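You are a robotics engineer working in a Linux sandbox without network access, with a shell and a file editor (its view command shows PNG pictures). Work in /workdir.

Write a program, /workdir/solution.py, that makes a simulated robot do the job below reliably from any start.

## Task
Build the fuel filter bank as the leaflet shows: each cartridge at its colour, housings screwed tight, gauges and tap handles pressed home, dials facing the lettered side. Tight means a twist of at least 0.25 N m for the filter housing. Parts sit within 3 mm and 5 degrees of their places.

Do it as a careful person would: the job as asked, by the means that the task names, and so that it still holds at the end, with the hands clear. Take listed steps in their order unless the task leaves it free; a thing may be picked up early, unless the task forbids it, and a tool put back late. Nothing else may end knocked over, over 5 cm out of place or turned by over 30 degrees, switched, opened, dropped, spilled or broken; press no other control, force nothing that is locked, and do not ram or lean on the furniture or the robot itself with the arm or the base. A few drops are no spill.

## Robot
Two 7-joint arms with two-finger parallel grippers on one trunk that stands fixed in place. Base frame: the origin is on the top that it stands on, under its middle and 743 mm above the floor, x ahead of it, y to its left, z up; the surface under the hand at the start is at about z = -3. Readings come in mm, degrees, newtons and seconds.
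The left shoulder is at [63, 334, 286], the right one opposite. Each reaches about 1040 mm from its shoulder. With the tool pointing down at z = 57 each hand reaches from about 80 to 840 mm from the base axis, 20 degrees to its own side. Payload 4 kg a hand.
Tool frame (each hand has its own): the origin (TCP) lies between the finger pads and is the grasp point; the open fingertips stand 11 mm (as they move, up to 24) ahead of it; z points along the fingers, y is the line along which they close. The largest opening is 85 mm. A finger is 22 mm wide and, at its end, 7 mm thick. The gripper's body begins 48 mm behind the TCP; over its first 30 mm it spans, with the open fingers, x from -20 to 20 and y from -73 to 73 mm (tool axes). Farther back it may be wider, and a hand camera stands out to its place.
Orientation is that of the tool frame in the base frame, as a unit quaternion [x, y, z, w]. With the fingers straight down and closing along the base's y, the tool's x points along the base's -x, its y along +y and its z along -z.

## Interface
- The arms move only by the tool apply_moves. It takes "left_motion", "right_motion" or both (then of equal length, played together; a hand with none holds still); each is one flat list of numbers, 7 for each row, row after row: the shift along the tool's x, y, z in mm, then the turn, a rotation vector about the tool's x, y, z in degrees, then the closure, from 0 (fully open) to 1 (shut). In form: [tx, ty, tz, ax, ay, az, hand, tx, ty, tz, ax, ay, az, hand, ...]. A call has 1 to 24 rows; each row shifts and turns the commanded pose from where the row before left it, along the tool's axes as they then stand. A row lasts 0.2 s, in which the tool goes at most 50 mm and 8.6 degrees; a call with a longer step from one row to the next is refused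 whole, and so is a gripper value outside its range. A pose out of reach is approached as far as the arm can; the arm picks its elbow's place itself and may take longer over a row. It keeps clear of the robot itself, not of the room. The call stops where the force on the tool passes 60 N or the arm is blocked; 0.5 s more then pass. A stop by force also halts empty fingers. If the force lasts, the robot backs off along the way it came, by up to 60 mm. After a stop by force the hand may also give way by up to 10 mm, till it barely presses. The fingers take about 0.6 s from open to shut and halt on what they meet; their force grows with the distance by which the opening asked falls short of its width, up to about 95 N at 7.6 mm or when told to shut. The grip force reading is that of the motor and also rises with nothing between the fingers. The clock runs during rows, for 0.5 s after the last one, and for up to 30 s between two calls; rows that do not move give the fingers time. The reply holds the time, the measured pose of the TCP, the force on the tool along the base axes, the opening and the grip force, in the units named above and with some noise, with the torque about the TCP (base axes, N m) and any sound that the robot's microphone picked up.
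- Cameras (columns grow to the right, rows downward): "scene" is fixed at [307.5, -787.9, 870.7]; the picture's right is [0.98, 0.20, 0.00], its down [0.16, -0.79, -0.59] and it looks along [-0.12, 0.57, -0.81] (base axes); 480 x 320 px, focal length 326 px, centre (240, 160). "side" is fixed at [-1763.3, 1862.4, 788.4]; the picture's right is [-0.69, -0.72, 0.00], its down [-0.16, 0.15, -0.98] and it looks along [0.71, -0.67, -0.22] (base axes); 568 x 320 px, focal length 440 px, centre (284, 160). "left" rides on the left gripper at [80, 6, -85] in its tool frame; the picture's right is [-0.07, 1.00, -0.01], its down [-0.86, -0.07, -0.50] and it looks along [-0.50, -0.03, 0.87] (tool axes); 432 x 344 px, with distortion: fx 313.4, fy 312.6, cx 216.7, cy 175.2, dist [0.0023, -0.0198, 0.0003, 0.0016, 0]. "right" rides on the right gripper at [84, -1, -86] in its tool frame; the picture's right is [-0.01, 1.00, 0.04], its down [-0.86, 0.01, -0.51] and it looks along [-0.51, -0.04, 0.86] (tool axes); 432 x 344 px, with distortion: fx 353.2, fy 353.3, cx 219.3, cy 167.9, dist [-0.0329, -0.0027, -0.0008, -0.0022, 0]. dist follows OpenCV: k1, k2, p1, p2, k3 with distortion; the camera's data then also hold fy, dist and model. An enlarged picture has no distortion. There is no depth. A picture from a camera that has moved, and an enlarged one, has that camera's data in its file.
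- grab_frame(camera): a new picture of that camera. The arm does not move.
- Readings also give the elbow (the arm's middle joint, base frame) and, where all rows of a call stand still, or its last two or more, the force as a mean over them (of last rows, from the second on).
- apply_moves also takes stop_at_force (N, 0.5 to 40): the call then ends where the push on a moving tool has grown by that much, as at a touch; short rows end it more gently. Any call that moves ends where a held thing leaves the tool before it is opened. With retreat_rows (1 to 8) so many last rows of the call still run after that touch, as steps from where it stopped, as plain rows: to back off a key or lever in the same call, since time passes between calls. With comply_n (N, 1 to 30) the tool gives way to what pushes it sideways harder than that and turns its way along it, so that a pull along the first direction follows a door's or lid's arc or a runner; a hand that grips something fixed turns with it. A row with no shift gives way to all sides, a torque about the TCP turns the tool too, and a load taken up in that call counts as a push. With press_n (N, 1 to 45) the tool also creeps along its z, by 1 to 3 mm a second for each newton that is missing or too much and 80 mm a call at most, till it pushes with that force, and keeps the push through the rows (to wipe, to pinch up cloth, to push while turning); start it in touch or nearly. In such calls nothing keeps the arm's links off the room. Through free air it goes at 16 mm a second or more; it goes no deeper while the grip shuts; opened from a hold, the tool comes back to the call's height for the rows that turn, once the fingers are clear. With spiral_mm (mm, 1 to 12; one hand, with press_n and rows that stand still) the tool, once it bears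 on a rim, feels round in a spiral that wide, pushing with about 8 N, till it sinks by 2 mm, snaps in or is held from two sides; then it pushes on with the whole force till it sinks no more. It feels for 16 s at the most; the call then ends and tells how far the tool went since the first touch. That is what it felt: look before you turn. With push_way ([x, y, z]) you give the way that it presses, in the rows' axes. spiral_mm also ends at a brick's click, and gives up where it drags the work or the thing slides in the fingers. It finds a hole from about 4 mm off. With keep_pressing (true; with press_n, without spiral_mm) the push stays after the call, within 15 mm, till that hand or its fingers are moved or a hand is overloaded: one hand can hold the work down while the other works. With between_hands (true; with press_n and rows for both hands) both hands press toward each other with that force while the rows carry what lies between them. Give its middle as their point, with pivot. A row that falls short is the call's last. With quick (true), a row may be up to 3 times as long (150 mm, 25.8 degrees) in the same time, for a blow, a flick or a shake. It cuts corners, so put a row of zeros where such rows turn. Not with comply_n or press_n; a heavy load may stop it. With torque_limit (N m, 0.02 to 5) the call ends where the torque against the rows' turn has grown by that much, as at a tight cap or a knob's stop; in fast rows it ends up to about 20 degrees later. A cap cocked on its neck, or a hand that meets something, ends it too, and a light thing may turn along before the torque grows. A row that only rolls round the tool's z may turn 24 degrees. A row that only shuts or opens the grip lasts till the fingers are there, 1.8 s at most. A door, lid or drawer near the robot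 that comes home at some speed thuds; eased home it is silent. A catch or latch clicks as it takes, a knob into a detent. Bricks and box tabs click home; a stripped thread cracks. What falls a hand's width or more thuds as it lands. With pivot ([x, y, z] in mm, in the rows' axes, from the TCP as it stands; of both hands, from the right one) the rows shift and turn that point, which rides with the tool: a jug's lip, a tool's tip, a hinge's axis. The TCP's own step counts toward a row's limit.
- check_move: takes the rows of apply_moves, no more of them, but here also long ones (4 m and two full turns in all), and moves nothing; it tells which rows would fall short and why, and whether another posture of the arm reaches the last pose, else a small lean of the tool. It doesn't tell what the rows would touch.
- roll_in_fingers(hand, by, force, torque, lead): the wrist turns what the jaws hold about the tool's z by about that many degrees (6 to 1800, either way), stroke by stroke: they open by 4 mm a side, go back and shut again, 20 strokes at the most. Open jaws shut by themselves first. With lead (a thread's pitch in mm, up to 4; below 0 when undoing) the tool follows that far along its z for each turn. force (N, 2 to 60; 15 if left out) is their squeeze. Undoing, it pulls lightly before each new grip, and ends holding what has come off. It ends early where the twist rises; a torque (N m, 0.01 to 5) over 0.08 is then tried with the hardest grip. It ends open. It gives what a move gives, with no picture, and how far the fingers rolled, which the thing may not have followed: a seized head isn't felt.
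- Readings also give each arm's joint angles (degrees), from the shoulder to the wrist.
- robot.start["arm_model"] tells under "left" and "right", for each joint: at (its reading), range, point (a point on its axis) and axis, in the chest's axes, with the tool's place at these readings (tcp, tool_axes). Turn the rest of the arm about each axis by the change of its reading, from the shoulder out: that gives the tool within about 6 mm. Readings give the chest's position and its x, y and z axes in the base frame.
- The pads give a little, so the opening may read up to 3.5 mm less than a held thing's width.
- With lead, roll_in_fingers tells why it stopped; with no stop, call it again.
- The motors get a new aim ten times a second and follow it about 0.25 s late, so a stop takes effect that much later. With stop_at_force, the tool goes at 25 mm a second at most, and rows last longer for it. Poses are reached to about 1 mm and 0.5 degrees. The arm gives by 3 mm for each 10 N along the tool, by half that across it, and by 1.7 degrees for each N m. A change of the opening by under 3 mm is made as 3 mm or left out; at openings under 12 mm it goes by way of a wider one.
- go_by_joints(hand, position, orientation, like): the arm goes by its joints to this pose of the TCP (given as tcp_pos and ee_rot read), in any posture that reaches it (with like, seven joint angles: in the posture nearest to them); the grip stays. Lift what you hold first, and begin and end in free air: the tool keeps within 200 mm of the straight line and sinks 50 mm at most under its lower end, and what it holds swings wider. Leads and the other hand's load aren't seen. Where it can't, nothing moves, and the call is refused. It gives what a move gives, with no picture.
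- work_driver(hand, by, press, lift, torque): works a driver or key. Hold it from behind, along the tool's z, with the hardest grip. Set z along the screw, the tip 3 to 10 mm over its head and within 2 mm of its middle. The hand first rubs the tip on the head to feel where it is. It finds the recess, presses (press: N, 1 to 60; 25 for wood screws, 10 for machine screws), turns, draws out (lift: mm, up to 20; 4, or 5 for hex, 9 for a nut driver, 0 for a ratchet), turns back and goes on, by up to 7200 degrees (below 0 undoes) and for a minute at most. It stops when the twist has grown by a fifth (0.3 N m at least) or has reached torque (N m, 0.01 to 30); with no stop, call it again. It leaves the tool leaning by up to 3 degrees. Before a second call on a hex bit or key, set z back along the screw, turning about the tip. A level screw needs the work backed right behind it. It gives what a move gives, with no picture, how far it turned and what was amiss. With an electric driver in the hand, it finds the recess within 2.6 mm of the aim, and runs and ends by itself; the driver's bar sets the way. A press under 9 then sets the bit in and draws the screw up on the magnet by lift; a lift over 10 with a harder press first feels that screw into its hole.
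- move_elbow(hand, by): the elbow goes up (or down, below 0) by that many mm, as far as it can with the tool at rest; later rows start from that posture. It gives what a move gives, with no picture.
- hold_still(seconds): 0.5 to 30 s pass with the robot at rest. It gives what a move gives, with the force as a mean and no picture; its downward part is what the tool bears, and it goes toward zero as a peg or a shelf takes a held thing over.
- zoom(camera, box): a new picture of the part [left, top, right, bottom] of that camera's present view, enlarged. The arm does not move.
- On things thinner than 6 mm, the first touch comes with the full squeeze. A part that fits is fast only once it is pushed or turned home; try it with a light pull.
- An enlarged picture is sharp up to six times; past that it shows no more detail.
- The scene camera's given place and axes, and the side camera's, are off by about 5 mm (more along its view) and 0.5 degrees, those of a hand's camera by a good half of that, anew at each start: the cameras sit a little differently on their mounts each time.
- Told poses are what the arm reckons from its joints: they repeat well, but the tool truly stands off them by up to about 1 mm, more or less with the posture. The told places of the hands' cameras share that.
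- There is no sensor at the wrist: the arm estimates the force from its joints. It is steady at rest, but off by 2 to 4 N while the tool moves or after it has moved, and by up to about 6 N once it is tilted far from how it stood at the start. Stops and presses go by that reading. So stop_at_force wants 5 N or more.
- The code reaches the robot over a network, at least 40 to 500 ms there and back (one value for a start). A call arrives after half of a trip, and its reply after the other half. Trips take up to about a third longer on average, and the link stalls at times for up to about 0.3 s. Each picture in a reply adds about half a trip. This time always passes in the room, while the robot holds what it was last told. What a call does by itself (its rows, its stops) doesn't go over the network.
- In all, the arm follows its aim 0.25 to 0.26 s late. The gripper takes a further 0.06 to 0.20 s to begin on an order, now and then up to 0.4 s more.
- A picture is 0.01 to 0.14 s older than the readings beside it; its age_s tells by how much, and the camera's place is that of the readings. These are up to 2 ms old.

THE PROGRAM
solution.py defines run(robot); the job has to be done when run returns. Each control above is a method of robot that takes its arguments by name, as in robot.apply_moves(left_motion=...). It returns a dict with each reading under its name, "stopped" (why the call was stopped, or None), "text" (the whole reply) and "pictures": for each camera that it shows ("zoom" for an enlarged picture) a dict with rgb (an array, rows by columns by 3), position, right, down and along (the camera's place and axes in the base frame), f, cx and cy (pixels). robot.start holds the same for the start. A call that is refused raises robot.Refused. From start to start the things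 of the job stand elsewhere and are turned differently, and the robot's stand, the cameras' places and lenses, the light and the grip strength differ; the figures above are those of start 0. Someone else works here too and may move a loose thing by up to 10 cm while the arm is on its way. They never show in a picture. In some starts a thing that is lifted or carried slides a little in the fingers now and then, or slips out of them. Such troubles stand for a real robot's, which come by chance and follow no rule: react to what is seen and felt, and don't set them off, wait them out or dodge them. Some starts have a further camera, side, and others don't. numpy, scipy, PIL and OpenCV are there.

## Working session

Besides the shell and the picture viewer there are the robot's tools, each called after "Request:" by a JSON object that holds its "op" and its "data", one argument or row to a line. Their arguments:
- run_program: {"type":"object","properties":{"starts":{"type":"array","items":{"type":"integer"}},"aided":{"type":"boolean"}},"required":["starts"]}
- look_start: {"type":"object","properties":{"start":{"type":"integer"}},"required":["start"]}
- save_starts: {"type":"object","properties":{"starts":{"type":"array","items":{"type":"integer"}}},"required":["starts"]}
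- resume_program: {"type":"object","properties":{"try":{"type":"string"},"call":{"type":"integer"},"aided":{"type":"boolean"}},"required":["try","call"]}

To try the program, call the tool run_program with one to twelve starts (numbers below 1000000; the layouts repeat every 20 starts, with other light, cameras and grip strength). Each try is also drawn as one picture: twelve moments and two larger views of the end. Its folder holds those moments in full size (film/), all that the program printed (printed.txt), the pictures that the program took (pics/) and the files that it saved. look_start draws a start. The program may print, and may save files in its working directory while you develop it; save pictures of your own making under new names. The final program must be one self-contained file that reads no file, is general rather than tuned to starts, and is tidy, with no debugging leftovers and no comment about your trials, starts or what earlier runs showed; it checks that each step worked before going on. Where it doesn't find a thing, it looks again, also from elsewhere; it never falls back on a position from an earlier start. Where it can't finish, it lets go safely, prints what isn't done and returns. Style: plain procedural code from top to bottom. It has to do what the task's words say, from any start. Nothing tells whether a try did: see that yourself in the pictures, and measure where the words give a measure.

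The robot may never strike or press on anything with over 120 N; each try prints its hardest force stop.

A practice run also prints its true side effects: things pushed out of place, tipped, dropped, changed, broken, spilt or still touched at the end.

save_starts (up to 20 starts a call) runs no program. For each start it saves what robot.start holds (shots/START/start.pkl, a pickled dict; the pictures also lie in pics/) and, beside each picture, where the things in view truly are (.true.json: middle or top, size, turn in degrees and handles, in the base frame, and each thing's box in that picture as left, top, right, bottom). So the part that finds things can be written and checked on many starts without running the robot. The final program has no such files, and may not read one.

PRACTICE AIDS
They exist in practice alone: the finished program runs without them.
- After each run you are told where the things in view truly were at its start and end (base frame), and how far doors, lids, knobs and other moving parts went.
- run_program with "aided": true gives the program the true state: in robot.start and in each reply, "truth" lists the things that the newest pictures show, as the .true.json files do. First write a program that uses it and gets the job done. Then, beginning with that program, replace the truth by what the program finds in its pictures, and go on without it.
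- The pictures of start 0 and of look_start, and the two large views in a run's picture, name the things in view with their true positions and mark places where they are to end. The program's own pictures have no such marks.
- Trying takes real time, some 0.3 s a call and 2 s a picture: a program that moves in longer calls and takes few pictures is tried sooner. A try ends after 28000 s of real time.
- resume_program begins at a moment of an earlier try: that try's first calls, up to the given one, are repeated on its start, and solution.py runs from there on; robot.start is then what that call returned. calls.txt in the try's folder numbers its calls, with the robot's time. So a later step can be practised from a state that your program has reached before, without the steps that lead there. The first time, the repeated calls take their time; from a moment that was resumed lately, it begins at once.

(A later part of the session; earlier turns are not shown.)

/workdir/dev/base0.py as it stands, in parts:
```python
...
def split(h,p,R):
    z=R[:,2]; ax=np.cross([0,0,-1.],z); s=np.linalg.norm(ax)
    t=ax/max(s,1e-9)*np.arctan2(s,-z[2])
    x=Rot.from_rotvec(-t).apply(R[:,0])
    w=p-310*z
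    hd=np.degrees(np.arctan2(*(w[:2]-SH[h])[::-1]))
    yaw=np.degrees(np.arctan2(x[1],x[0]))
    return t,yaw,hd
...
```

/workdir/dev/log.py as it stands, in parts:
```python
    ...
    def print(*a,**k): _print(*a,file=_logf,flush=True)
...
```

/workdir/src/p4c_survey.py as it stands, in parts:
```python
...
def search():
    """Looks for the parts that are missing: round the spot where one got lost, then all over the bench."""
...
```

```bash
cd /workdir && cat src/p6_hand.py
```

```text
# ---------------------------------------------------------------- picking up, handing over, putting down

# How much narrower than a part the fingers are told to be, which sets the force of the grip.
SQUEEZE = {"ring": 3, "tube": 3, "cartridge": 2.5, "plug": 4, "housing": 4, "handle": 8, "gauge": 8}


def held_pose(hand):
    return tool(hand) @ W["held"][hand]["in_hand"]


def present_hold(part):
    return dict(part["hold"], pose=inv(part["in_hand"]))


def fit_in_hand(hand, own, aside=()):
    """The held part's pose in the tool's frame, by the hand's own view and views from aside, and how well it fits."""
    part, pads = W["held"][hand], (0, 0, tip_reach(opening(hand)) - 6)
    shape = W["shapes"][part["kind"]]

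    def pose_at(values):
        return nudge(part["in_hand"], values, pads)

    def seen_from(view, solids, screens=()):
        at = inv(eye_of(view)) @ tool(hand)
        return solids, view, lambda values: at @ shift(*values[6:]) @ pose_at(values), screens_in(view, screens)

    terms = [(shape, own, lambda values: tool_in_camera(hand) @ pose_at(values),
              placed(own["fingers"], tool_in_camera(hand)))] + [seen_from(view, shape) for view in aside]
    if part["kind"] == "gauge" and part["hold"]["top"]:
        # Only the stem tells how far the round body has pivoted between the pads, so it counts double.
        terms += 2 * [seen_from(view, shape[:2], shape_of(part, held_pose(hand))[2:]) for view in aside]
    firm, slid = np.array([(1.5, 0.4, 2, 1, 3, 1, 0.4, 0.4, 0.4), (5, 0.4, 6, 1, 12, 1, 0.4, 0.4, 0.4)])
    if part["kind"] == "ring":
        firm[:4] = slid[:4] = 4, 0.6, 3, 8
    trials = [(firm, FINE, STILL, 0), (firm, WIDE, STILL, 0.03)]
    trials += [(slid, WIDE, (off, 0, ahead, 0, tilt, 0), 0.15)
               for tilt, ahead, off in itertools.product((0, 12, -12, 25, -25), (0, 5, 11, -5), (0, 6, -6))]
    best, pose = -1, None
    for spread, reaches, guess, handicap in trials:
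        if best < 0.85 - handicap:
            values, shares = fit(terms, spread, reaches, (*guess, 0, 0, 0))
            if np.mean(shares) - handicap > best:
                best, pose = np.mean(shares) - handicap, pose_at(values)
                kept = values, shares
    note("in hand", terms, *kept)
    return pose, best


def measure_in_hand(hand, also=np.zeros((0, 3)), doubtful=False):
    """Measures how the held part sits in the fingers; in doubt the other hand looks too.

    Returns the hand's own view, which also shows the further points.
    """
    part = W["held"][hand]
    pause()
    require(is_holding(hand), f"the {part['kind']} slipped out")
    corners = corners_of(shape_of(part, held_pose(hand)))
    view = look(hand, np.vstack([corners, also]), 16)
    pose, share = fit_in_hand(hand, view)
    if doubtful or share < 0.5 or norm((pose - part["in_hand"])[:3, 3]) > (8 if part["kind"] == "ring" else 3):
        aside = view_of(corners.mean(0), 280, points=corners, margin=20, leans=(60, 72, 48),
                        bearings=heading(tool(hand)[:3, 1]) + BOTH_SIDES)
        make_room(hand, [joints(hand)], 200)
        require(is_holding(hand), f"the {part['kind']} slipped out")
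        pose, share = fit_in_hand(hand, view, aside)
    require(share > 0.42, f"the {part['kind']} is not clearly seen in the fingers")
    part["in_hand"] = pose
    return view


def take(hand, part, hold):
    """Closes in on a part from where the hand waits and grips it. Backs off again if that fails."""
    waiting, goal = W["aim"][hand], part["pose"] @ hold["pose"]
    if not (feel_to(hand, goal @ shift(z=-30)) or feel_to(hand, goal)):
        settle(hand, goal)
    if apart(tool(hand), goal) < 2.5:
        if part["kind"] == "ring":
            feel_to(hand, shift(z=-2.2) @ W["aim"][hand], 1)
            glide(hand, sunk(hand, 0.4))
            log("ring depth", np.round(tool(hand)[:3, 3] - goal[:3, 3], 1))
        set_opening(hand, hold["width"] - SQUEEZE[part["kind"]])
        if is_holding(hand) and opening(hand) < hold["width"] + 3.5:
            part.update(hold=hold, in_hand=inv(tool(hand)) @ part["pose"])
            part["in_hand"][1, 3] = inv(hold["pose"])[1, 3]
            W["held"] = {hand: part, OTHER[hand]: None}
            return
        set_opening(hand, hold["open"])
    glide_freely(hand, waiting, 15)
    raise Setback(f"the {hand} hand missed the {part['kind']}")


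def clings(hand, ring):
    """Whether a ring that was let go is seen to hang on the inner finger."""
    ring = dict(ring, pose=tool(hand) @ ring["in_hand"])
    pause()
    view = look(hand, corners_of(shape_of(ring)))
    _, share = refine(ring, [view], (1, 1, 2, 5, 2, 0.01), WIDE)
    note_part("clings", ring, view, _, share)
    log("clings", round(share, 2), np.round(_[:3, 3] - ring["pose"][:3, 3], 1))
    return share > 0.55


def strip_off(hand, ring):
    """Gets a clinging ring off the finger by nudging it against a side of the bank, just above the bench."""
    if ring["done"]:
        ring["done"], ring["seat"]["part"] = False, None
    scale, grip = W["scale"], inv(ring["in_hand"])
    grip = turn(z=90 - heading(-ring["in_hand"][1, 3] * grip[:3, 1])) @ grip
    lying = [solid for part in loose_parts() if part is not ring for solid in shape_of(part)]
    points = np.vstack([hand_skin(round(opening(hand))), skin(shape_of(ring, ring["in_hand"]))])
    for x, spin in itertools.product((0, 38, -38, 76, -76, 114, -114), (0, 180)):
        place = W["bank"] @ turn(z=spin) @ shift(x * scale, 68 * scale, (7.5 - BANK_HEIGHT) * scale)
        way = [place @ shift(0, y, z) @ grip for y, z in ((4, APPROACH), (4, 0), (-12, 0), (-12, APPROACH))]
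        if clearance(place[None, :3, 3], lying, 35) < 35 or clearance(apply(way[1], points), obstacles(ring), 1) < 1:
            continue
        angles = posture_for(hand, way)
        if angles is None:
            continue
        require(travel(hand, angles, way[1:]), f"the {hand} arm has no clear way")
        if not feel_to(hand, way[1]):
            feel_to(hand, way[2], 2)
        glide_freely(hand, way[3], 15)
        ring.update(pose=place @ shift(z=-5), tried=[])
        if not clings(hand, ring):
            return
    forget(ring)


def let_go(hand, hold):
    """Opens the fingers and draws the hand back."""
    part, W["held"][hand], width = W["held"][hand], None, opening(hand)
    set_opening(hand, min(hold["open"], hold["width"] + 12))
    glide_freely(hand, tool(hand) @ shift(z=-APPROACH), 15)
    if part and part["kind"] == "ring":
        part["in_hand"][1, 3] += np.sign(part["in_hand"][1, 3]) * (opening(hand) - width) / 2
        if clings(hand, part):
            strip_off(hand, part)
            raise Setback("the ring clung to a finger")


def wait_at(hand, angles, hold, then=()):
    """Takes an empty hand to where it waits before a hold, and opens it for that hold."""
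    set_opening(hand, min(opening(hand), hold["open"] - 8))
    require(travel(hand, angles, then), f"the {hand} arm has no clear way")
    set_opening(hand, hold["open"])
    pause()


def pick_up(plan, wary):
    """Picks a part up, after checking that it still lies there; if wary, that its neighbours do too."""
    part, hand, hold = plan["part"], plan["hand"], plan["hold"]
    part["pose"] = plan["pose"]
    part["tried"].append(part["pose"] @ hold["pose"])
    wait_at(hand, plan["angles"], hold, part["tried"][-1:])
    views = [prepare(look(hand), W["leaflet"]), look(hand, corners_of(shape_of(part)))]
    if confirm(part, views) > 0.5:
        gone = vanished(views[:1], but=part) if wary else []
    else:
        gone = [part]
    for lost in gone:
        forget(lost)
    require(not gone, "a part is no longer where it was")
    gap = hand_clearance(part["pose"] @ hold["pose"], hold, beside(part))
    require(gap > -0.5 and apart(part["pose"], plan["pose"]) < 15, "a part lies otherwise than it seemed")
    take(hand, part, hold)
    glide_freely(hand, shift(z=LIFT) @ W["aim"][hand], 15)
    measure_in_hand(hand)


def hand_over(giver):
    """Lets the other hand take the held part by its top."""
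    part, taker = W["held"][giver], OTHER[giver]
    for _ in range(3):
        hold = present_hold(part)
        plan = handover_plan(giver, part, hold)
        require(plan and travel(giver, plan["angles"][giver]), "the hands cannot meet")
        measure_in_hand(giver)
        if apart(hold["pose"], inv(part["in_hand"])) < 3:
            break
    wait_at(taker, plan["angles"][taker], plan["hold"])
    require(is_holding(giver), f"the {part['kind']} slipped out")
    part["pose"] = held_pose(giver)
    pose, share = refine(part, [look(taker, corners_of(shape_of(part)))], (1, 1, 1, 1, 1, 1), WIDE)
    log("handover", round(share, 2), np.round(pose[:3, 3] - part["pose"][:3, 3], 1))
    if share > 0.5:
        part["pose"] = pose
    take(taker, part, plan["hold"])
    let_go(giver, hold)
    measure_in_hand(taker)


def free_places(hand):
    """Joint angles from which the held part can be lowered onto free bench; between the hands comes first."""
    part, solids = W["held"][hand], obstacles()
    rests = [poses[0] for poses, _ in resting_poses(part["kind"], rare=True)]
    rest = min(rests, key=lambda pose: slant(pose @ inv(part["in_hand"])))
    spots = grid(range(150, 520, 25), W["bank"][1, 3] + np.arange(-500, 501, 25), W["bench"])
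    spots = [spot for spot in spots if clearance(spot[None], solids, 75) >= 75]
    for spot in sorted(spots, key=lambda spot: norm(spot[:2] - (380, W["bank"][1, 3] / 3)))[:40]:
        for spin in (0, 45, -45, 90, -90, 135, -135, 180):
            pose = turn(z=spin) @ rest
            corners = corners_of(shape_of(part, pose))
            goal = shift(*spot - (*corners[:, :2].mean(0), corners[:, 2].min())) @ pose @ inv(part["in_hand"])
            if slant(goal) < 55 and hand_clearance(goal, part["hold"], solids) > 5:
                angles = posture_for(hand, [shift(z=APPROACH) @ goal, goal])
                if angles is not None:
                    yield angles


def put_down(hand):
    """Lowers the held part till it touches, on free bench if there is a way to some, and lets it go."""
    part = W["held"][hand]
    for angles in itertools.islice(free_places(hand), 4):
        if travel(hand, angles):
            break
    height = corners_of(shape_of(part, held_pose(hand)))[:, 2].min() - W["bench"]
    feel_to(hand, shift(z=-height - 2) @ W["aim"][hand])
    part.update(pose=held_pose(hand), tried=[])
    let_go(hand, part["hold"])


# ---------------------------------------------------------------- fitting a part

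# Heights above its seat: over the first a part is caught at the mouth, and under the second it may be let go.
CAUGHT = {"tube": 10, "cartridge": 50, "plug": 8.7, "housing": 8, "handle": 7.5, "gauge": 7.9}
ENTERED = {"ring": 3, "tube": 10, "cartridge": 60, "plug": 5, "housing": 8.6, "handle": 5, "gauge": 5}

# The push, in N, that a part gets while it is still held.
FIRST_PUSH = {"plug": 45, "handle": 32, "gauge": 32}
PUSH_OPENING = {"ring": 41, "cartridge": 19}
TIGHT, PITCH, STROKE = 0.5, 2.0, 45.0


def bring_over_seat(hand):
    """Carries the held part to above its seat. Returns the tool's pose at which the part would sit in the seat."""
    part = W["held"][hand]
    for _ in range(3):
        hold = present_hold(part)
        plan = seat_plan(hand, part, hold)
        require(plan and travel(hand, plan["angles"], [plan["goal"] @ hold["pose"]]), "there is no way to the seat")
        view = measure_in_hand(hand, corners_of(shape_of(part, plan["goal"])), doubtful=part["kind"] == "gauge")
        if apart(hold["pose"], inv(part["in_hand"])) < 3:
            break
    fitted = [other for other in W["parts"] if other["done"]]
    tubes = [p for p in fitted if p["kind"] == "tube" and off_seat(p["pose"], part["seat"]) < 5]
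    marks = placed(scaled(BANK_EDGES, W["scale"]), W["bank"]) + [solid for p in fitted for solid in shape_of(p)]
    offset = np.zeros(3)
    for shape, screens, spread in [(marks, [], 0.7)] + [(shape_of(tube), beside(tube), 0.25) for tube in tubes]:
        term = (shape, view, lambda values: inv(eye_of(view)) @ shift(*offset + values),
                screens_in(view, placed(screens, shift(z=-1)) + shape_of(part, held_pose(hand))))
        values, (share,) = fit([term], (spread, spread, spread / 3), FINE)
        note("seat", [term], values, [share])
        offset = offset + values * (share > 0.4)
    if part["kind"] == "cartridge" and share < 0.4:
        tubes[0]["seat"]["home"] = False
        raise Setback("its tube is not seen")
    return shift(*offset) @ plan["goal"] @ inv(part["in_hand"])


def lower(hand, goal, seat):
    """Moves down toward the goal, carefully through each mouth of the seat, till something stops the hand."""
    for mouth in seat["mouths"]:
        if feel_to(hand, shift(z=mouth + 3) @ goal):
            return
        settle(hand, shift(z=mouth + 3) @ goal)
        if feel_to(hand, shift(z=max(-9, seat["let_go"] - mouth - 3)) @ W["aim"][hand], 1.2):
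            return
    if not seat["let_go"] and feel_to(hand, shift(z=-1) @ goal, 3) and tool(hand)[2, 3] > goal[2, 3] + 15:
        pause()
        feel_to(hand, shift(z=-1) @ goal, 1.5)


def insert(hand):
    """Sets the held part into its seat and lets it go."""
    part = W["held"][hand]
    kind, seat, W["snapped"] = part["kind"], part["seat"], False
    for _ in range(3):
        goal = bring_over_seat(hand)

        def height():
            return tool(hand)[2, 3] - goal[2, 3] - seat["let_go"]

        lower(hand, goal, seat)
        log("lowered", kind, np.round(tool(hand)[:3, 3] - goal[:3, 3], 1))
        pause()
        if is_holding(hand) and kind != "ring" and height() < seat["mouths"][-1] + 2:
            if height() > CAUGHT[kind] * W["scale"]:
                press(hand, 8 if kind == "cartridge" else 12, spiral_mm=3)
            if kind in FIRST_PUSH or height() > ENTERED[kind] * W["scale"]:
                press(hand, FIRST_PUSH.get(kind, 6))
            log("pushed", kind, np.round(tool(hand)[:3, 3] - goal[:3, 3], 1))
        if height() < ENTERED[kind] * W["scale"] or not is_holding(hand):
            leave_on_seat(part)
            return let_go(hand, part["hold"])
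        glide_freely(hand, shift(z=seat["mouths"][0] + WAITING) @ goal, 15)
        measure_in_hand(hand, doubtful=True)
    raise Setback(f"the {kind} does not go into its seat")


def off_seat(pose, seat):
    return norm((pose - seat["pose"])[:2, 3])


def leave_on_seat(part):
    part.update(pose=part["seat"]["pose"], done=True)
    part["seat"]["part"] = part


def find_on_seat(part, view):
    """The pose in which a view shows the part on its seat, a little above it or hanging on a boss; or None."""
    starts, least, within = [(shift(z=up), 1) for up in (0, 6)], 0.55, 4
    if part["kind"] == "ring":
        starts += [(shift(z=up), 5) for up in (0, 6, 12)]
        starts += [(turn(z=spin) @ shift(off, 0, up) @ turn(y=tilt), 5) for spin in range(0, 360, 30)
                   for off, up, tilt in ((0, 6, 12), (2, 10, 22), (6, 10, 24), (10, 10, 24))]
        least, within = 0.65, 15
    results = [refine(part, [view], (0.7, 0.7, 3, tilt, tilt, 2), (12,) + FINE, part["pose"] @ start)
               for start, tilt in starts]
    pose, share = max(results, key=lambda result: result[1])
    note_part("on seat", part, view, pose, share)
    log("on seat", part["kind"], np.round(pose[:3, 3] - part["pose"][:3, 3], 1), np.round(pose[:2, 2], 2), round(share, 2))
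    return pose if share > least and off_seat(pose, part["seat"]) < within else None


def check_seat(part):
    """Where the part is seen on its seat, from where the nearest hand stands or else from two sides; or None."""
    corners = corners_of(shape_of(part))
    hand = min(HANDS, key=lambda hand: norm(tool(hand)[:3, 3] - middle_of(part)))
    pause()
    pose = find_on_seat(part, look(hand, corners, 15))
    for bearings in ((180, 135, 225), (0, 45, 315, 90, 270)):
        if pose is None:
            for view in view_of(middle_of(part), 320, points=corners, leans=(22, 12), bearings=bearings):
                pose = find_on_seat(part, view)
    return pose


def unseat(part):
    """Notes that a part is not on its seat: it is loose if it is seen perched near the mouth, and else lost."""
    seat, views = part["seat"], []
    seat["part"] = None
    part.update(done=False, tried=[], pose=shift(z=seat["mouths"][0]) @ seat["pose"])
    for bearings in ((90, 135, 45), (270, 225, 315)):
        views += view_of(middle_of(part), 320, points=corners_of(shape_of(part)), margin=25, leans=(25, 15),
                         bearings=bearings)
    results = [refine(part, views, (4, 4, 3, 6, 6, 6), WIDE, shift(x, y, z) @ part["pose"])
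               for x, y, z in itertools.product(range(-9, 10, 6), range(-9, 10, 6), (0, -6)) if views]
    pose, share = max(results, key=lambda result: result[1], default=(None, 0))
    log("perched", share)
    if share > 0.6:
        part["pose"] = pose
    else:
        forget(part)


def come_over(part, holds):
    """Brings a hand over a part that is on its seat. Returns the hand, the handiest of the holds and its pose."""
    options = []
    for hand, hold in itertools.product(HANDS, holds):
        plan = seat_plan(hand, part, hold)
        if plan:
            cost = plan["cost"] + 18 * abs(hold["tilt"]) + 0.1 * norm(tool(hand)[:3, 3] - middle_of(part))
            options.append((cost, plan, hand, hold))
    require(options, f"no hand reaches the top of the {part['kind']}")
    _, plan, hand, hold = min(options, key=lambda option: option[0])
    wait_at(hand, plan["angles"], hold, [plan["goal"] @ hold["pose"]])
    return hand, hold, plan["goal"] @ hold["pose"]


def wipe_boss(hand, goal, width, astray):
    """Wipes the fingertips outward over the top of a boss, which draws a ring that hangs so far astray off its rim."""
    set_opening(hand, width - 8 - 2 * np.clip(astray, 2, 8))
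    feel_to(hand, goal, 2)
    log("wipe", np.round(tool(hand)[:3, 3] - goal[:3, 3], 1))
    glide(hand, sunk(hand, 2.2))
    set_opening(hand, width)


def push_down(part, newtons, astray=0.0, **wishes):
    """Pushes on a part's top with the fingertips. Returns how far above its seat the part is then felt to be."""
    width = PUSH_OPENING.get(part["kind"], 0) * W["scale"]
    hand, _, goal = come_over(part, [dict(hold, **wishes) for hold in pushing_holds(part["kind"], width)])
    if not feel_to(hand, shift(z=22 if width else 10) @ goal):
        if part["kind"] == "ring":
            wipe_boss(hand, goal, width, astray)
        feel_to(hand, shift(z=-6) @ goal, 2)
    log("touched", part["kind"], np.round(tool(hand)[:3, 3] - goal[:3, 3], 1))
    if newtons > 8 and tool(hand)[2, 3] > goal[2, 3] - 3:
        press(hand, min(newtons, 45))
        if newtons > 45:
            glide(hand, shift(z=0.3 * (45 - newtons)) @ W["aim"][hand], 0.5)
    height = tool(hand)[2, 3] - goal[2, 3]
    log("felt", part["kind"], np.round(tool(hand)[:3, 3] - goal[:3, 3], 1))
    if width:
        glide(hand, tool(hand))
        set_opening(hand, width + 14)
    glide_freely(hand, shift(z=height + APPROACH) @ goal, 15)
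    return height


def roll(hand, hold, by, torque):
    """Turns a housing with an upright hand. Tells whether the twist rose to the torque."""
    for _ in range(4 if by > 0 else 1):
        stopped = call("roll_in_fingers", hand=hand, by=by, force=20 if by > 0 else 40, torque=torque,
                       lead=float(PITCH * np.sign(by)))["stopped"]
        if stopped:
            break
    W["aim"][hand], W["closure"][hand] = tool(hand), 1 - opening(hand) / FULL_OPENING
    set_opening(hand, hold["open"])
    return "torque asked for" in (stopped or "")


def wind(hand, hold, by, torque):
    """Turns a housing with a leaning hand, which swings round it in strokes. Tells whether the twist rose so far."""
    housing, way = W["aim"][hand] @ inv(hold["pose"]), np.sign(by)
    for turned in np.arange(0, 1.5 * by, way * STROKE):
        level = shift(z=-PITCH * turned / 360) @ housing
        set_opening(hand, hold["open"])
        glide_freely(hand, level @ turn(z=way * STROKE / 2) @ hold["pose"])
        set_opening(hand, hold["width"] - 8)
        stopped = glide(hand, level @ shift(z=-way * 0.5) @ turn(z=-way * STROKE / 2) @ hold["pose"], spin=2,
                        torque_limit=torque)
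        log("wind", turned, stopped, W["now"][hand + "_ft_torque"], W["now"][hand + "_ft_force"])
        if stopped:
            break
    set_opening(hand, hold["open"])
    return "torque" in (stopped or "")


def screw_down(part, undo_first):
    """Turns a housing that sits on its thread. Tells whether the twist rose to the tight torque."""
    holds = [hold for hold in top_holds("housing", 12) if hold["spin"] == 0 and abs(hold["tilt"]) <= 12]
    hand, hold, goal = come_over(part, holds)
    require(not feel_to(hand, shift(z=50) @ goal), "something is in the way above the housing")
    pause()
    pose = find_on_seat(part, look(hand, corners_of(shape_of(part)), 15))
    goal = shift(*((0, 0) if pose is None else (pose - part["pose"])[:2, 3]), 6.5) @ goal
    require(not feel_to(hand, goal), "the fingers do not pass the housing")
    settle(hand, goal)
    twist = wind if hold["tilt"] else roll
    if undo_first:
        twist(hand, hold, -540, 0.9)
    set_opening(hand, hold["width"] - SQUEEZE["housing"])
    press(hand, 8)
    tight = twist(hand, hold, 1440, TIGHT)
    let_go(hand, hold)
    return tight


def secure(part):
    """Checks that a part is on its seat, and presses or screws it home."""
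    kind = part["kind"]
    pose = check_seat(part)
    for spin in (0, 90, 45, 135) if kind in ("ring", "tube", "cartridge") else ():
        if pose is None or pose[2, 3] > part["pose"][2, 3] + 2 or norm(pose[:2, 2]) > 0.1:
            if pose is not None and kind == "ring":
                spin = heading(pose[:3, 2] @ part["pose"][:3, :3]) + 90
            push_down(part, 10, 6 if pose is None else off_seat(pose, part["seat"]), best_turn=spin)
            pose = check_seat(part)
    if pose is None:
        unseat(part)
        raise Setback(f"the {kind} is not on its seat")
    if kind == "housing":
        home = any(screw_down(part, undo_first) and push_down(part, 8) < 2 for undo_first in (False, True))
    elif kind in FIRST_PUSH:
        home = (push_down(part, 45) < 1.2 and (kind == "plug" or W["snapped"])) or push_down(part, 54) < 2
    else:
        home = pose[2, 3] < part["pose"][2, 3] + 3
    require(home, f"the {kind} is not home")
    if kind == "gauge":
        find_dial(part)
        if apart(part["pose"], part["seat"]["pose"]) > 90:
            part["done"], part["seat"]["part"] = False, None
            raise Setback("the dial faces away from the lettered side")
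```

```bash
cd /workdir && grep -n -E "DROP|candidate|confirm tube|Setback" runs/046_start126/log.txt | head -60; ls runs/046_start126/fits | grep confirm | tail -12; cat dev/mont.py
```

```text
62:  LOG candidate ('cartridge', 'red') [360. 672.  30.] 0.95
63:  LOG candidate ('cartridge', 'blue') [405. 576.  30.] 0.91
64:  LOG candidate ('ring', None) [ 145. -114.   15.] 0.84
65:  LOG candidate ('handle', 'red') [310. 549.   3.] 0.84
66:  LOG candidate ('ring', None) [ 186. -181.   15.] 0.83
67:  LOG candidate ('ring', None) [109. -58.  15.] 0.83
68:  LOG candidate ('cartridge', 'yellow') [288. 813.  30.] 0.82
69:  LOG candidate ('plug', None) [471. 147.   9.] 0.81
70:  LOG candidate ('plug', None) [521.  21.   9.] 0.79
71:  LOG candidate ('plug', None) [ 439. -190.    9.] 0.77
72:  LOG candidate ('handle', 'green') [161. 675.   3.] 0.75
73:  LOG candidate ('tube', None) [273.  60.  39.] 0.75
74:  LOG candidate ('gauge', None) [ 317. -129.   14.] 0.74
79:  LOG candidate ('gauge', None) [208.  -4.  14.] 0.71
84:  LOG candidate ('housing', None) [494. 521.  20.] 0.7
85:  LOG candidate ('housing', None) [525. 752.  20.] 0.68
86:  LOG candidate ('housing', None) [504. 624.  20.] 0.67
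87:  LOG candidate ('tube', None) [283. -17.  39.] 0.66
88:  LOG candidate ('tube', None) [330. -74.  39.] 0.52
91:  LOG confirm tube [330. -74.  39.] [0.85] [-0.2 -0.2  0.2] [ 0. -0. -0.]
232:Look: DROP ring [138. -45. 114.]
236:Setback with a ring: dropped.
249:  LOG candidate ('ring', None) [134. -55.  15.] 0.88
265:Setback with a ring: the right hand missed the ring.
281:Setback with a ring: the right hand missed the ring.
287:Setback with a ring: a part lies otherwise than it seemed.
330:  LOG confirm tube [273.  60.  39.] [0.92] [ 0.9 -1.2 -0.4] [ 0. -0.  0.]
363:  LOG confirm tube [283. -17.  39.] [0.89] [ 2.3 -0.9 -0.5] [-0. -0.  0.]
398:  LOG confirm tube [329. -74.  39.] [0.9] [ 2.9  0.6 -0.5] [-0.  0. -0.]
409:Look: DROP tube [308. -48. 103.]
413:Setback with a tube: dropped.
427:  LOG candidate ('tube', None) [308. -49.  30.] 0.94
433:  LOG confirm tube [308. -49.  30.] [0.47, 0.15, 0.35, 0.27, 0.35] [0.8 5.7 0.4] [-0. -0. -0.]
434:Setback with a tube: a part is no longer where it was.
444:  LOG candidate ('tube', None) [308. -49.  30.] 0.94
451:  LOG confirm tube [308. -49.  30.] [0.47, 0.17, 0.34, 0.13, 0.34] [1.  5.6 0.5] [-0. -0. -0.]
452:Setback with a tube: a part is no longer where it was.
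462:  LOG candidate ('tube', None) [308. -48.  30.] 0.94
469:  LOG confirm tube [308. -48.  30.] [0.45, 0.2, 0.31, 0.19, 0.34] [-1.2  5.2  0.5] [-0. -0. -0.]
470:Setback with a tube: a part is no longer where it was.
480:  LOG candidate ('tube', None) [308. -49.  30.] 0.94
487:  LOG confirm tube [308. -49.  30.] [0.45, 0.13, 0.32, 0.06, 0.32] [0.4 5.3 0.5] [-0. -0. -0.]
488:Setback with a tube: a part is no longer where it was.
498:  LOG candidate ('tube', None) [308. -48.  30.] 0.94
505:  LOG confirm tube [308. -48.  30.] [0.44, 0.18, 0.32, 0.18, 0.33] [1.  5.3 0.4] [-0. -0. -0.]
506:Setback with a tube: a part is no longer where it was.
516:  LOG candidate ('tube', None) [308. -49.  30.] 0.94
523:  LOG confirm tube [308. -49.  30.] [0.43, 0.16, 0.31, 0.07, 0.33] [0.6 5.5 0.5] [-0. -0. -0.]
524:Setback with a tube: a part is no longer where it was.
534:  LOG candidate ('tube', None) [308. -48.  30.] 0.94
541:  LOG confirm tube [308. -48.  30.] [0.43, 0.11, 0.32, 0.33, 0.3] [1.  5.4 0.4] [-0. -0. -0.]
542:Setback with a tube: a part is no longer where it was.
552:  LOG candidate ('tube', None) [308. -49.  30.] 0.94
559:  LOG confirm tube [308. -49.  30.] [0.44, 0.18, 0.34, 0.18, 0.33] [0.6 5.5 0.5] [-0. -0. -0.]
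560:Setback with a tube: a part is no longer where it was.
570:  LOG candidate ('tube', None) [308. -48.  30.] 0.94
577:  LOG confirm tube [308. -48.  30.] [0.47, 0.14, 0.35, 0.11, 0.35] [0.7 5.5 0.4] [-0. -0. -0.]
578:Setback with a tube: a part is no longer where it was.
0305_confirm.png
0332_confirm.png
0361_confirm.png
0390_confirm.png
0406_confirm.png
0422_confirm.png
0438_confirm.png
0454_confirm.png
0470_confirm.png
0486_confirm.png
0502_confirm.png
0518_confirm.png
import sys
from PIL import Image, ImageDraw
# mont.py out cols scale rot files...
out,cols,sc,rot=sys.argv[1],int(sys.argv[2]),float(sys.argv[3]),int(sys.argv[4])
fs=sys.argv[5:]
ims=[Image.open(f).convert('RGB').rotate(rot,expand=True) for f in fs]
ims=[i.resize((int(i.width*sc),int(i.height*sc)),Image.LANCZOS) for i in ims]
w=max(i.width for i in ims);h=max(i.height for i in ims)
W=Image.new('RGB',(w*cols,h*((len(ims)+cols-1)//cols)))
for k,i in enumerate(ims):
    ImageDraw.Draw(i).text((2,2),fs[k].split('/')[-1][:-4],fill=(255,255,0))
    W.paste(i,((k%cols)*w,(k//cols)*h))
W.save(out)
```

View /workdir/runs/046_start126/fits/0486_confirm.png

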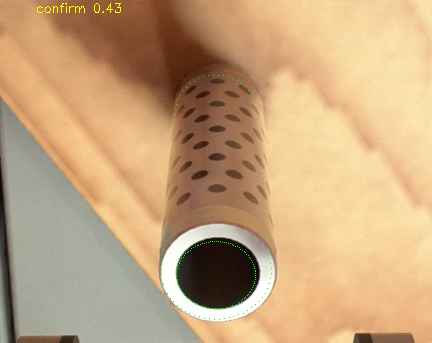

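```bash
cd /workdir && grep -n -E "tray" runs/046_start126/log.txt | head -20; sed -n 232,290p runs/046_start126/log.txt | cut -c1-200; sed -n 405,436p runs/046_start126/log.txt | cut -c1-200
```

```text
58:  LOG tray [0.56 0.55 0.56 0.55 0.29 0.27] [array([220., -70.]), array([220., -70.]), array([220., -70.]), array([220., -71.]), array([213., -72.]), array([207., -80.])]
59:  LOG tray scale 1.0532410606765874 [219.87 -70.51   4.5 ] -58.653519684427685
244:  LOG tray [0.55 0.55 0.55 0.2  0.25 0.19] [array([223., -72.]), array([223., -72.]), array([223., -72.]), array([ 243., -138.]), array([ 247., -190.]), array([ 240., -192.])]
245:  LOG tray scale 1.054456278887189 [222.84 -71.94   4.5 ] -57.84361259852796
422:  LOG tray [0.3  0.31 0.27 0.3  0.2  0.23] [array([ 142., -121.]), array([ 139., -123.]), array([ 149., -120.]), array([ 135., -122.]), array([ 134., -142.]), array([ 126., -116.])]
423:  LOG tray scale 1.0548952821279656 [ 139.17 -123.08    4.5 ] -57.992696702811386
Look: DROP ring [138. -45. 114.]
   #218 t443.4 apply r  p[151.0, -64.2, 137.6] F[0.6, -0.1, -1.5] M[-0.27, 0.07, 0.01] w15.8 g0.0  
   #219 t444.6 hold_ r {'seconds': 0.5} p[151.0, -64.2, 137.6] F[0.6, -0.1, -1.5] M[-0.25, 0.07, 0.02] w15.8 g0.3  
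   #220 t445.7 apply r  p[151.0, -64.2, 137.5] F[0.6, -0.1, -1.5] M[-0.26, 0.06, 0.01] w2.0 g0.1  
Setback with a ring: dropped.
   #221 t446.8 hold_ r {'seconds': 0.5} p[151.0, -64.2, 137.5] F[0.5, -0.1, -1.6] M[-0.26, 0.06, 0.01] w2.0 g0.1  
   #222 t448.7 go_by r  p[177.0, -28.6, 243.3] F[0.4, 0.8, -0.3] M[-0.2, -0.06, -0.02] w2.0 g0.0  
   #223 t450.2 apply r  p[177.2, -28.8, 243.0] F[0.4, 0.9, -0.3] M[-0.21, -0.05, -0.03] w85.1 g0.1  
   #224 t451.4 hold_ r {'seconds': 0.5} p[177.2, -28.7, 243.0] F[0.4, 0.9, -0.2] M[-0.22, -0.07, -0.02] w85.1 g0.0  
   #226 t454.3 go_by l  p[253.6, 362.2, 400.1] F[-0.6, 0.8, 1.3] M[-0.17, 0.02, 0.04] w56.8 g0.1  
   #227 t470.6 go_by r  p[122.1, -4.9, 242.8] F[0.8, 1.7, -1.0] M[-0.42, 0.03, -0.02] w85.1 g0.1  
   #228 t471.8 hold_ r {'seconds': 0.5} p[122.1, -4.9, 242.8] F[0.9, 1.7, -1.0] M[-0.41, 0.04, -0.04] w85.1 g0.0  
  LOG tray [0.55 0.55 0.55 0.2  0.25 0.19] [array([223., -72.]), array([223., -72.]), array([223., -72.]), array([ 243., -138.]), array([ 247., -190.]), array([ 240., -192.])]
  LOG tray scale 1.054456278887189 [222.84 -71.94   4.5 ] -57.84361259852796
  LOG still gauge [207.  -3.  14.] [0.93 0.86]
  LOG still tube [283. -17.  39.] [0.72]
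  LOG still tube [329. -74.  39.] [0.73]
  LOG candidate ('ring', None) [134. -55.  15.] 0.88
   #230 t478.4 apply r  p[122.1, -4.9, 242.7] F[0.9, 1.6, -1.1] M[-0.41, 0.04, -0.03] w5.0 g0.0  
   #231 t494.8 go_by r  p[173.0, -35.8, 90.7] F[-0.1, 0.7, -1.3] M[-0.23, 0.05, 0.06] w5.0 g0.2  
   #232 t495.9 apply r  p[173.0, -35.7, 90.7] F[-0.1, 0.7, -1.3] M[-0.24, 0.04, 0.06] w12.9 g0.0  
   #233 t497.1 hold_ r {'seconds': 0.5} p[173.0, -35.7, 90.6] F[-0.1, 0.7, -1.3] M[-0.23, 0.06, 0.05] w12.9 g0.1  
  LOG confirm ring [134. -55.  15.] [0.83, 0.71, 0.77, 0.71, 0.83, 0.65] [ 0.3 -0.5 -1.5] [-0. -0.  0.]
   #236 t500.4 apply r {'stop_at_force': 8} p[165.0, -49.6, 63.2] F[0.3, 1.0, -0.6] M[-0.14, 0.01, -0.11] w12.9 g0.1  
   #237 t502.5 apply r {'stop_at_force': 8} p[156.5, -62.9, 37.7] F[1.6, 1.1, -2.0] M[-0.38, 0.23, 0.04] w12.9 g0.1  
   #238 t503.4 apply r  p[156.7, -62.8, 38.0] F[1.6, 1.1, -2.0] M[-0.37, 0.22, 0.04] w12.9 g0.1  
   #239 t504.5 hold_ r {'seconds': 0.5} p[156.6, -62.8, 38.0] F[1.5, 1.1, -2.1] M[-0.39, 0.22, 0.04] w12.9 g0.1  
   #240 t505.8 apply r {'stop_at_force': 8} p[156.5, -62.9, 35.7] F[0.4, 0.9, -2.3] M[-0.34, 0.05, 0.02] w12.9 g0.2  
   #241 t506.7 apply r  p[156.6, -63.0, 34.7] F[0.6, 1.4, -2.6] M[-0.33, 0.11, 0.02] w12.9 g0.0  
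  LOG ring depth [ 0.3  0.  -3.6]
   #242 t507.8 apply r  p[156.7, -62.7, 35.1] F[0.3, 1.7, -1.0] M[-0.33, -0.06, 0.04] w1.7 g0.0  
   #243 t508.9 apply r  p[155.8, -63.2, 35.1] F[0.4, 1.3, -2.5] M[-0.41, 0.04, -0.04] w13.5 g0.1  
   #244 t510.5 apply r  p[173.0, -35.5, 89.9] F[0.2, 0.3, -2.1] M[-0.3, 0.08, -0.03] w13.5 g0.1  
Setback with a ring: the right hand missed the ring.
   #245 t511.9 apply r  p[173.1, -35.7, 90.2] F[0.4, 0.4, -2.3] M[-0.39, 0.13, -0.04] w5.6 g0.2  
   #246 t513.9 go_by r  p[177.2, -63.1, 88.8] F[0.2, 1.0, -1.4] M[-0.31, -0.09, 0.13] w5.6 g0.0  
   #247 t515.4 apply r  p[176.9, -63.1, 88.7] F[0.2, 1.0, -1.4] M[-0.31, -0.1, 0.13] w13.5 g0.0  
   #248 t516.6 hold_ r {'seconds': 0.5} p[176.9, -63.1, 88.7] F[0.3, 1.1, -1.4] M[-0.32, -0.08, 0.13] w13.5 g0.1  
  LOG confirm ring [134. -55.  13.] [0.88] [ 0.8 -2.5 -0.2] [0. 0. 0.]
   #251 t519.5 apply r {'stop_at_force': 8} p[162.9, -72.3, 63.2] F[0.7, -1.1, 0.5] M[0.04, 0.04, -0.25] w13.5 g0.0  
   #252 t521.5 apply r {'stop_at_force': 8} p[148.1, -77.9, 37.9] F[0.8, 0.7, 0.0] M[-0.3, 0.02, -0.02] w13.5 g0.1  
   #253 t522.4 apply r  p[148.3, -77.6, 38.0] F[0.8, 0.7, 0.1] M[-0.29, 0.02, -0.03] w13.5 g0.0  
   #254 t523.6 hold_ r {'seconds': 0.5} p[148.3, -77.6, 38.0] F[0.8, 0.7, 0.1] M[-0.29, 0.02, -0.03] w13.5 g0.1  
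   #255 t524.9 apply r {'stop_at_force': 8} p[148.5, -77.8, 35.8] F[0.2, 1.0, -0.4] M[-0.19, -0.01, 0.01] w13.5 g0.1  
   #256 t525.8 apply r  p[148.3, -77.6, 35.0] F[-0.2, 1.0, -0.3] M[-0.25, -0.12, -0.01] w13.5 g0.1  
  LOG ring depth [ 0.4 -0.1 -3.1]
   #257 t526.8 apply r  p[147.5, -78.4, 36.3] F[-1.8, -0.2, 3.7] M[-0.3, -0.21, 0.09] w0.0 g49.3  
   #258 t527.9 apply r  p[148.3, -77.6, 34.9] F[-0.3, 1.0, 0.9] M[-0.23, -0.08, 0.16] w12.9 g0.0  
   #259 t529.6 apply r  p[177.2, -63.6, 89.5] F[-0.6, 0.9, -0.6] M[-0.27, -0.06, 0.02] w12.9 g0.0  
Setback with a ring: the right hand missed the ring.
   #260 t531.3 apply r  p[176.7, -63.9, 89.0] F[-0.5, 0.9, -0.6] M[-0.27, -0.05, 0.01] w5.9 g0.0  
   #261 t533.0 go_by r  p[167.4, -86.8, 88.9] F[-0.2, 0.4, 0.0] M[-0.27, -0.11, -0.06] w5.9 g0.1  
   #262 t534.1 apply r  p[167.4, -86.8, 88.9] F[-0.2, 0.4, 0.0] M[-0.26, -0.11, -0.06] w12.9 g0.1  
   #263 t535.3 hold_ r {'seconds': 0.5} p[167.4, -86.8, 88.9] F[-0.2, 0.3, 0.0] M[-0.24, -0.1, -0.08] w12.9 g0.0  
  LOG confirm ring [135. -58.  13.] [0.38, 0.83, 0.81, 0.66, 0.86] [-2.4  2.7 -1. ] [ 8. 13.  1.]
Setback with a ring: a part lies otherwise than it seemed.
   #266 t538.1 apply l  p[253.6, 362.5, 400.1] F[-0.6, 0.8, 1.1] M[-0.18, 0.02, 0.06] w5.3 g0.1  
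   #267 t541.6 go_by r  p[253.6, -363.4, 400.1] F[0.0, 1.8, -0.6] M[-0.48, -0.03, 0.03] w12.9 g0.1  
   #268 t550.2 go_by l  p[160.6, -23.2, 88.7] F[1.5, 0.5, -0.5] M[-0.24, -0.03, 0.25] w5.3 g0.0  
   #367 t696.6 apply l  p[332.1, -73.8, 174.4] F[-0.3, 0.2, -0.5] M[-0.17, -0.09, 0.3] w17.5 g16.7  
   #368 t697.8 hold_ l {'seconds': 0.5} p[331.9, -73.6, 174.2] F[-0.4, 0.1, 0.0] M[-0.05, -0.14, 0.18] w17.5 g17.1  
  FIT in hand [-0.42 -0.23  0.59 -0.1   0.31 -0.    0.    0.    0.  ] [0.86]
   #370 t699.3 apply l  p[307.9, -48.3, 174.0] F[0.4, 0.5, 0.1] M[-0.12, -0.07, 0.13] w17.5 g17.2  
Look: DROP tube [308. -48. 103.]
   #371 t700.4 apply l  p[308.0, -48.3, 173.9] F[0.6, 0.4, 0.4] M[-0.11, -0.05, 0.13] w29.7 g0.0  heard: thud
   #372 t701.5 hold_ l {'seconds': 0.5} p[308.0, -48.3, 173.9] F[0.6, 0.4, 0.4] M[-0.11, -0.05, 0.13] w29.7 g0.0  
   #373 t702.8 apply l  p[308.0, -48.3, 173.9] F[0.6, 0.4, 0.4] M[-0.12, -0.04, 0.13] w14.9 g0.2  
Setback with a tube: dropped.
   #374 t704.0 hold_ l {'seconds': 0.5} p[308.0, -48.3, 173.9] F[0.6, 0.4, 0.4] M[-0.11, -0.03, 0.13] w14.9 g0.1  
   #375 t707.4 go_by l  p[403.7, 309.6, 317.9] F[0.6, 1.1, 1.7] M[-0.17, 0.1, 0.1] w14.9 g0.1  
   #376 t710.6 go_by l  p[186.7, 479.3, 400.5] F[0.8, 0.2, 0.8] M[-0.16, 0.21, 0.14] w14.9 g0.0  
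   #377 t713.2 go_by r  p[324.3, -87.2, 242.6] F[1.3, -0.6, -0.7] M[-0.03, -0.01, 0.14] w12.9 g0.0  
   #378 t714.7 apply r  p[324.4, -87.6, 242.5] F[1.3, -0.6, -0.6] M[-0.05, -0.01, 0.15] w84.8 g0.0  
   #379 t715.9 hold_ r {'seconds': 0.5} p[324.4, -87.6, 242.5] F[1.3, -0.6, -0.6] M[-0.05, -0.01, 0.15] w84.8 g0.0  
   #381 t721.2 go_by r  p[281.4, -82.0, 242.9] F[1.6, 1.5, -1.8] M[-0.32, 0.09, 0.23] w84.8 g0.1  
   #382 t722.4 hold_ r {'seconds': 0.5} p[281.4, -81.9, 242.7] F[1.6, 1.6, -1.8] M[-0.32, 0.1, 0.24] w84.8 g0.0  
  LOG tray [0.3  0.31 0.27 0.3  0.2  0.23] [array([ 142., -121.]), array([ 139., -123.]), array([ 149., -120.]), array([ 135., -122.]), array([ 134., -142.]), array([ 126., -116.])]
  LOG tray scale 1.0548952821279656 [ 139.17 -123.08    4.5 ] -57.992696702811386
  LOG still plug [ 439. -190.    9.] [0.89]
  LOG still gauge [ 317. -130.   14.] [0.82 0.46]
  LOG still gauge [207.  -3.  14.] [0.84 0.82]
  LOG candidate ('tube', None) [308. -49.  30.] 0.94
   #384 t732.9 go_by r  p[253.6, -362.5, 399.9] F[-1.2, 0.8, -1.6] M[-0.14, -0.18, 0.06] w84.8 g0.1  
   #385 t736.2 go_by l  p[412.7, 307.1, 295.4] F[0.5, 1.1, 0.9] M[-0.06, -0.03, 0.23] w14.9 g0.1  
   #386 t739.3 go_by l  p[307.7, -48.3, 125.4] F[-0.2, 0.5, 0.4] M[-0.06, -0.06, 0.16] w14.9 g0.1  
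   #387 t740.6 apply l  p[307.7, -48.1, 125.7] F[0.3, 0.6, 0.3] M[-0.13, -0.04, 0.1] w33.7 g0.1  
   #388 t741.8 hold_ l {'seconds': 0.5} p[307.7, -48.1, 125.7] F[0.3, 0.6, 0.2] M[-0.12, -0.04, 0.1] w33.7 g0.0  
  LOG confirm tube [308. -49.  30.] [0.47, 0.15, 0.35, 0.27, 0.35] [0.8 5.7 0.4] [-0. -0. -0.]
Setback with a tube: a part is no longer where it was.
   #391 t746.4 go_by l  p[412.0, 309.3, 296.0] F[0.5, 0.4, 1.0] M[-0.18, 0.01, 0.13] w33.7 g0.0  
   #392 t749.6 go_by l  p[186.7, 479.4, 400.4] F[0.6, 1.0, -0.3] M[-0.24, -0.01, 0.16] w33.7 g0.1  
```

```bash
cd /workdir; for f in runs/04[06]*/log.txt runs/033*/log.txt; do echo -n "$f: "; grep -A1 "LOG tray \[" $f | python3 -c "
import sys,re
out=[]
for l in sys.stdin:
    if 'tray [' in l: s=max(map(float,re.search(r'\[(.*?)\]',l).group(1).split()))
    elif 'scale' in l: p=re.search(r'\[(.*?)\]',l).group(1).split(); out.append('%.2f@%d,%d'%(s,float(p[0]),float(p[1])))
print(' '.join(out[:14]))"; done
```

```text
runs/040_start103/log.txt: 0.66@328,-374 0.54@327,-375
runs/040_start106/log.txt: 0.56@220,-71
runs/040_start109/log.txt: 0.63@313,-330
runs/040_start111/log.txt: 0.65@216,-682
runs/040_start116/log.txt: 0.53@287,-369 0.49@284,-367 0.32@222,-367 0.29@285,-315 0.48@284,-367 0.59@285,-367
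runs/040_start117/log.txt: 0.65@324,-411
runs/040_start118/log.txt: 0.65@290,-497 0.65@291,-498 0.64@297,-495 0.66@296,-494
runs/040_start119/log.txt: 0.63@331,51
runs/046_start108/log.txt: 0.61@284,-285 0.46@283,-286 0.42@283,-286 0.61@284,-285
runs/046_start110/log.txt: 0.63@292,-206 0.56@292,-206 0.51@293,-207
runs/046_start112/log.txt: 0.62@379,-383 0.58@378,-383 0.55@377,-383 0.63@378,-383
runs/046_start113/log.txt: 0.64@313,-311 0.58@312,-312 0.58@313,-313 0.68@312,-313 0.69@312,-312 0.65@312,-312
runs/046_start115/log.txt: 0.64@340,-430 0.59@340,-430 0.52@340,-430 0.59@340,-431
runs/046_start124/log.txt: 0.62@295,-310 0.57@295,-310 0.49@296,-310
runs/046_start126/log.txt: 0.56@219,-70 0.55@222,-71 0.31@139,-123
runs/033_start52/log.txt: 0.63@378,-383
runs/033_start53/log.txt: 0.61@312,-312 0.52@307,-313 0.61@305,-312
runs/033_start54/log.txt: 0.66@401,-451
runs/033_start56/log.txt: 0.51@290,-368
runs/033_start57/log.txt: 0.66@323,-410 0.64@324,-410
runs/033_start58/log.txt: 0.65@292,-499
runs/033_start64/log.txt: 0.61@296,-309 0.58@292,-309
runs/033_start65/log.txt: 0.66@273,-316
runs/033_start71/log.txt: 0.60@214,-682
```

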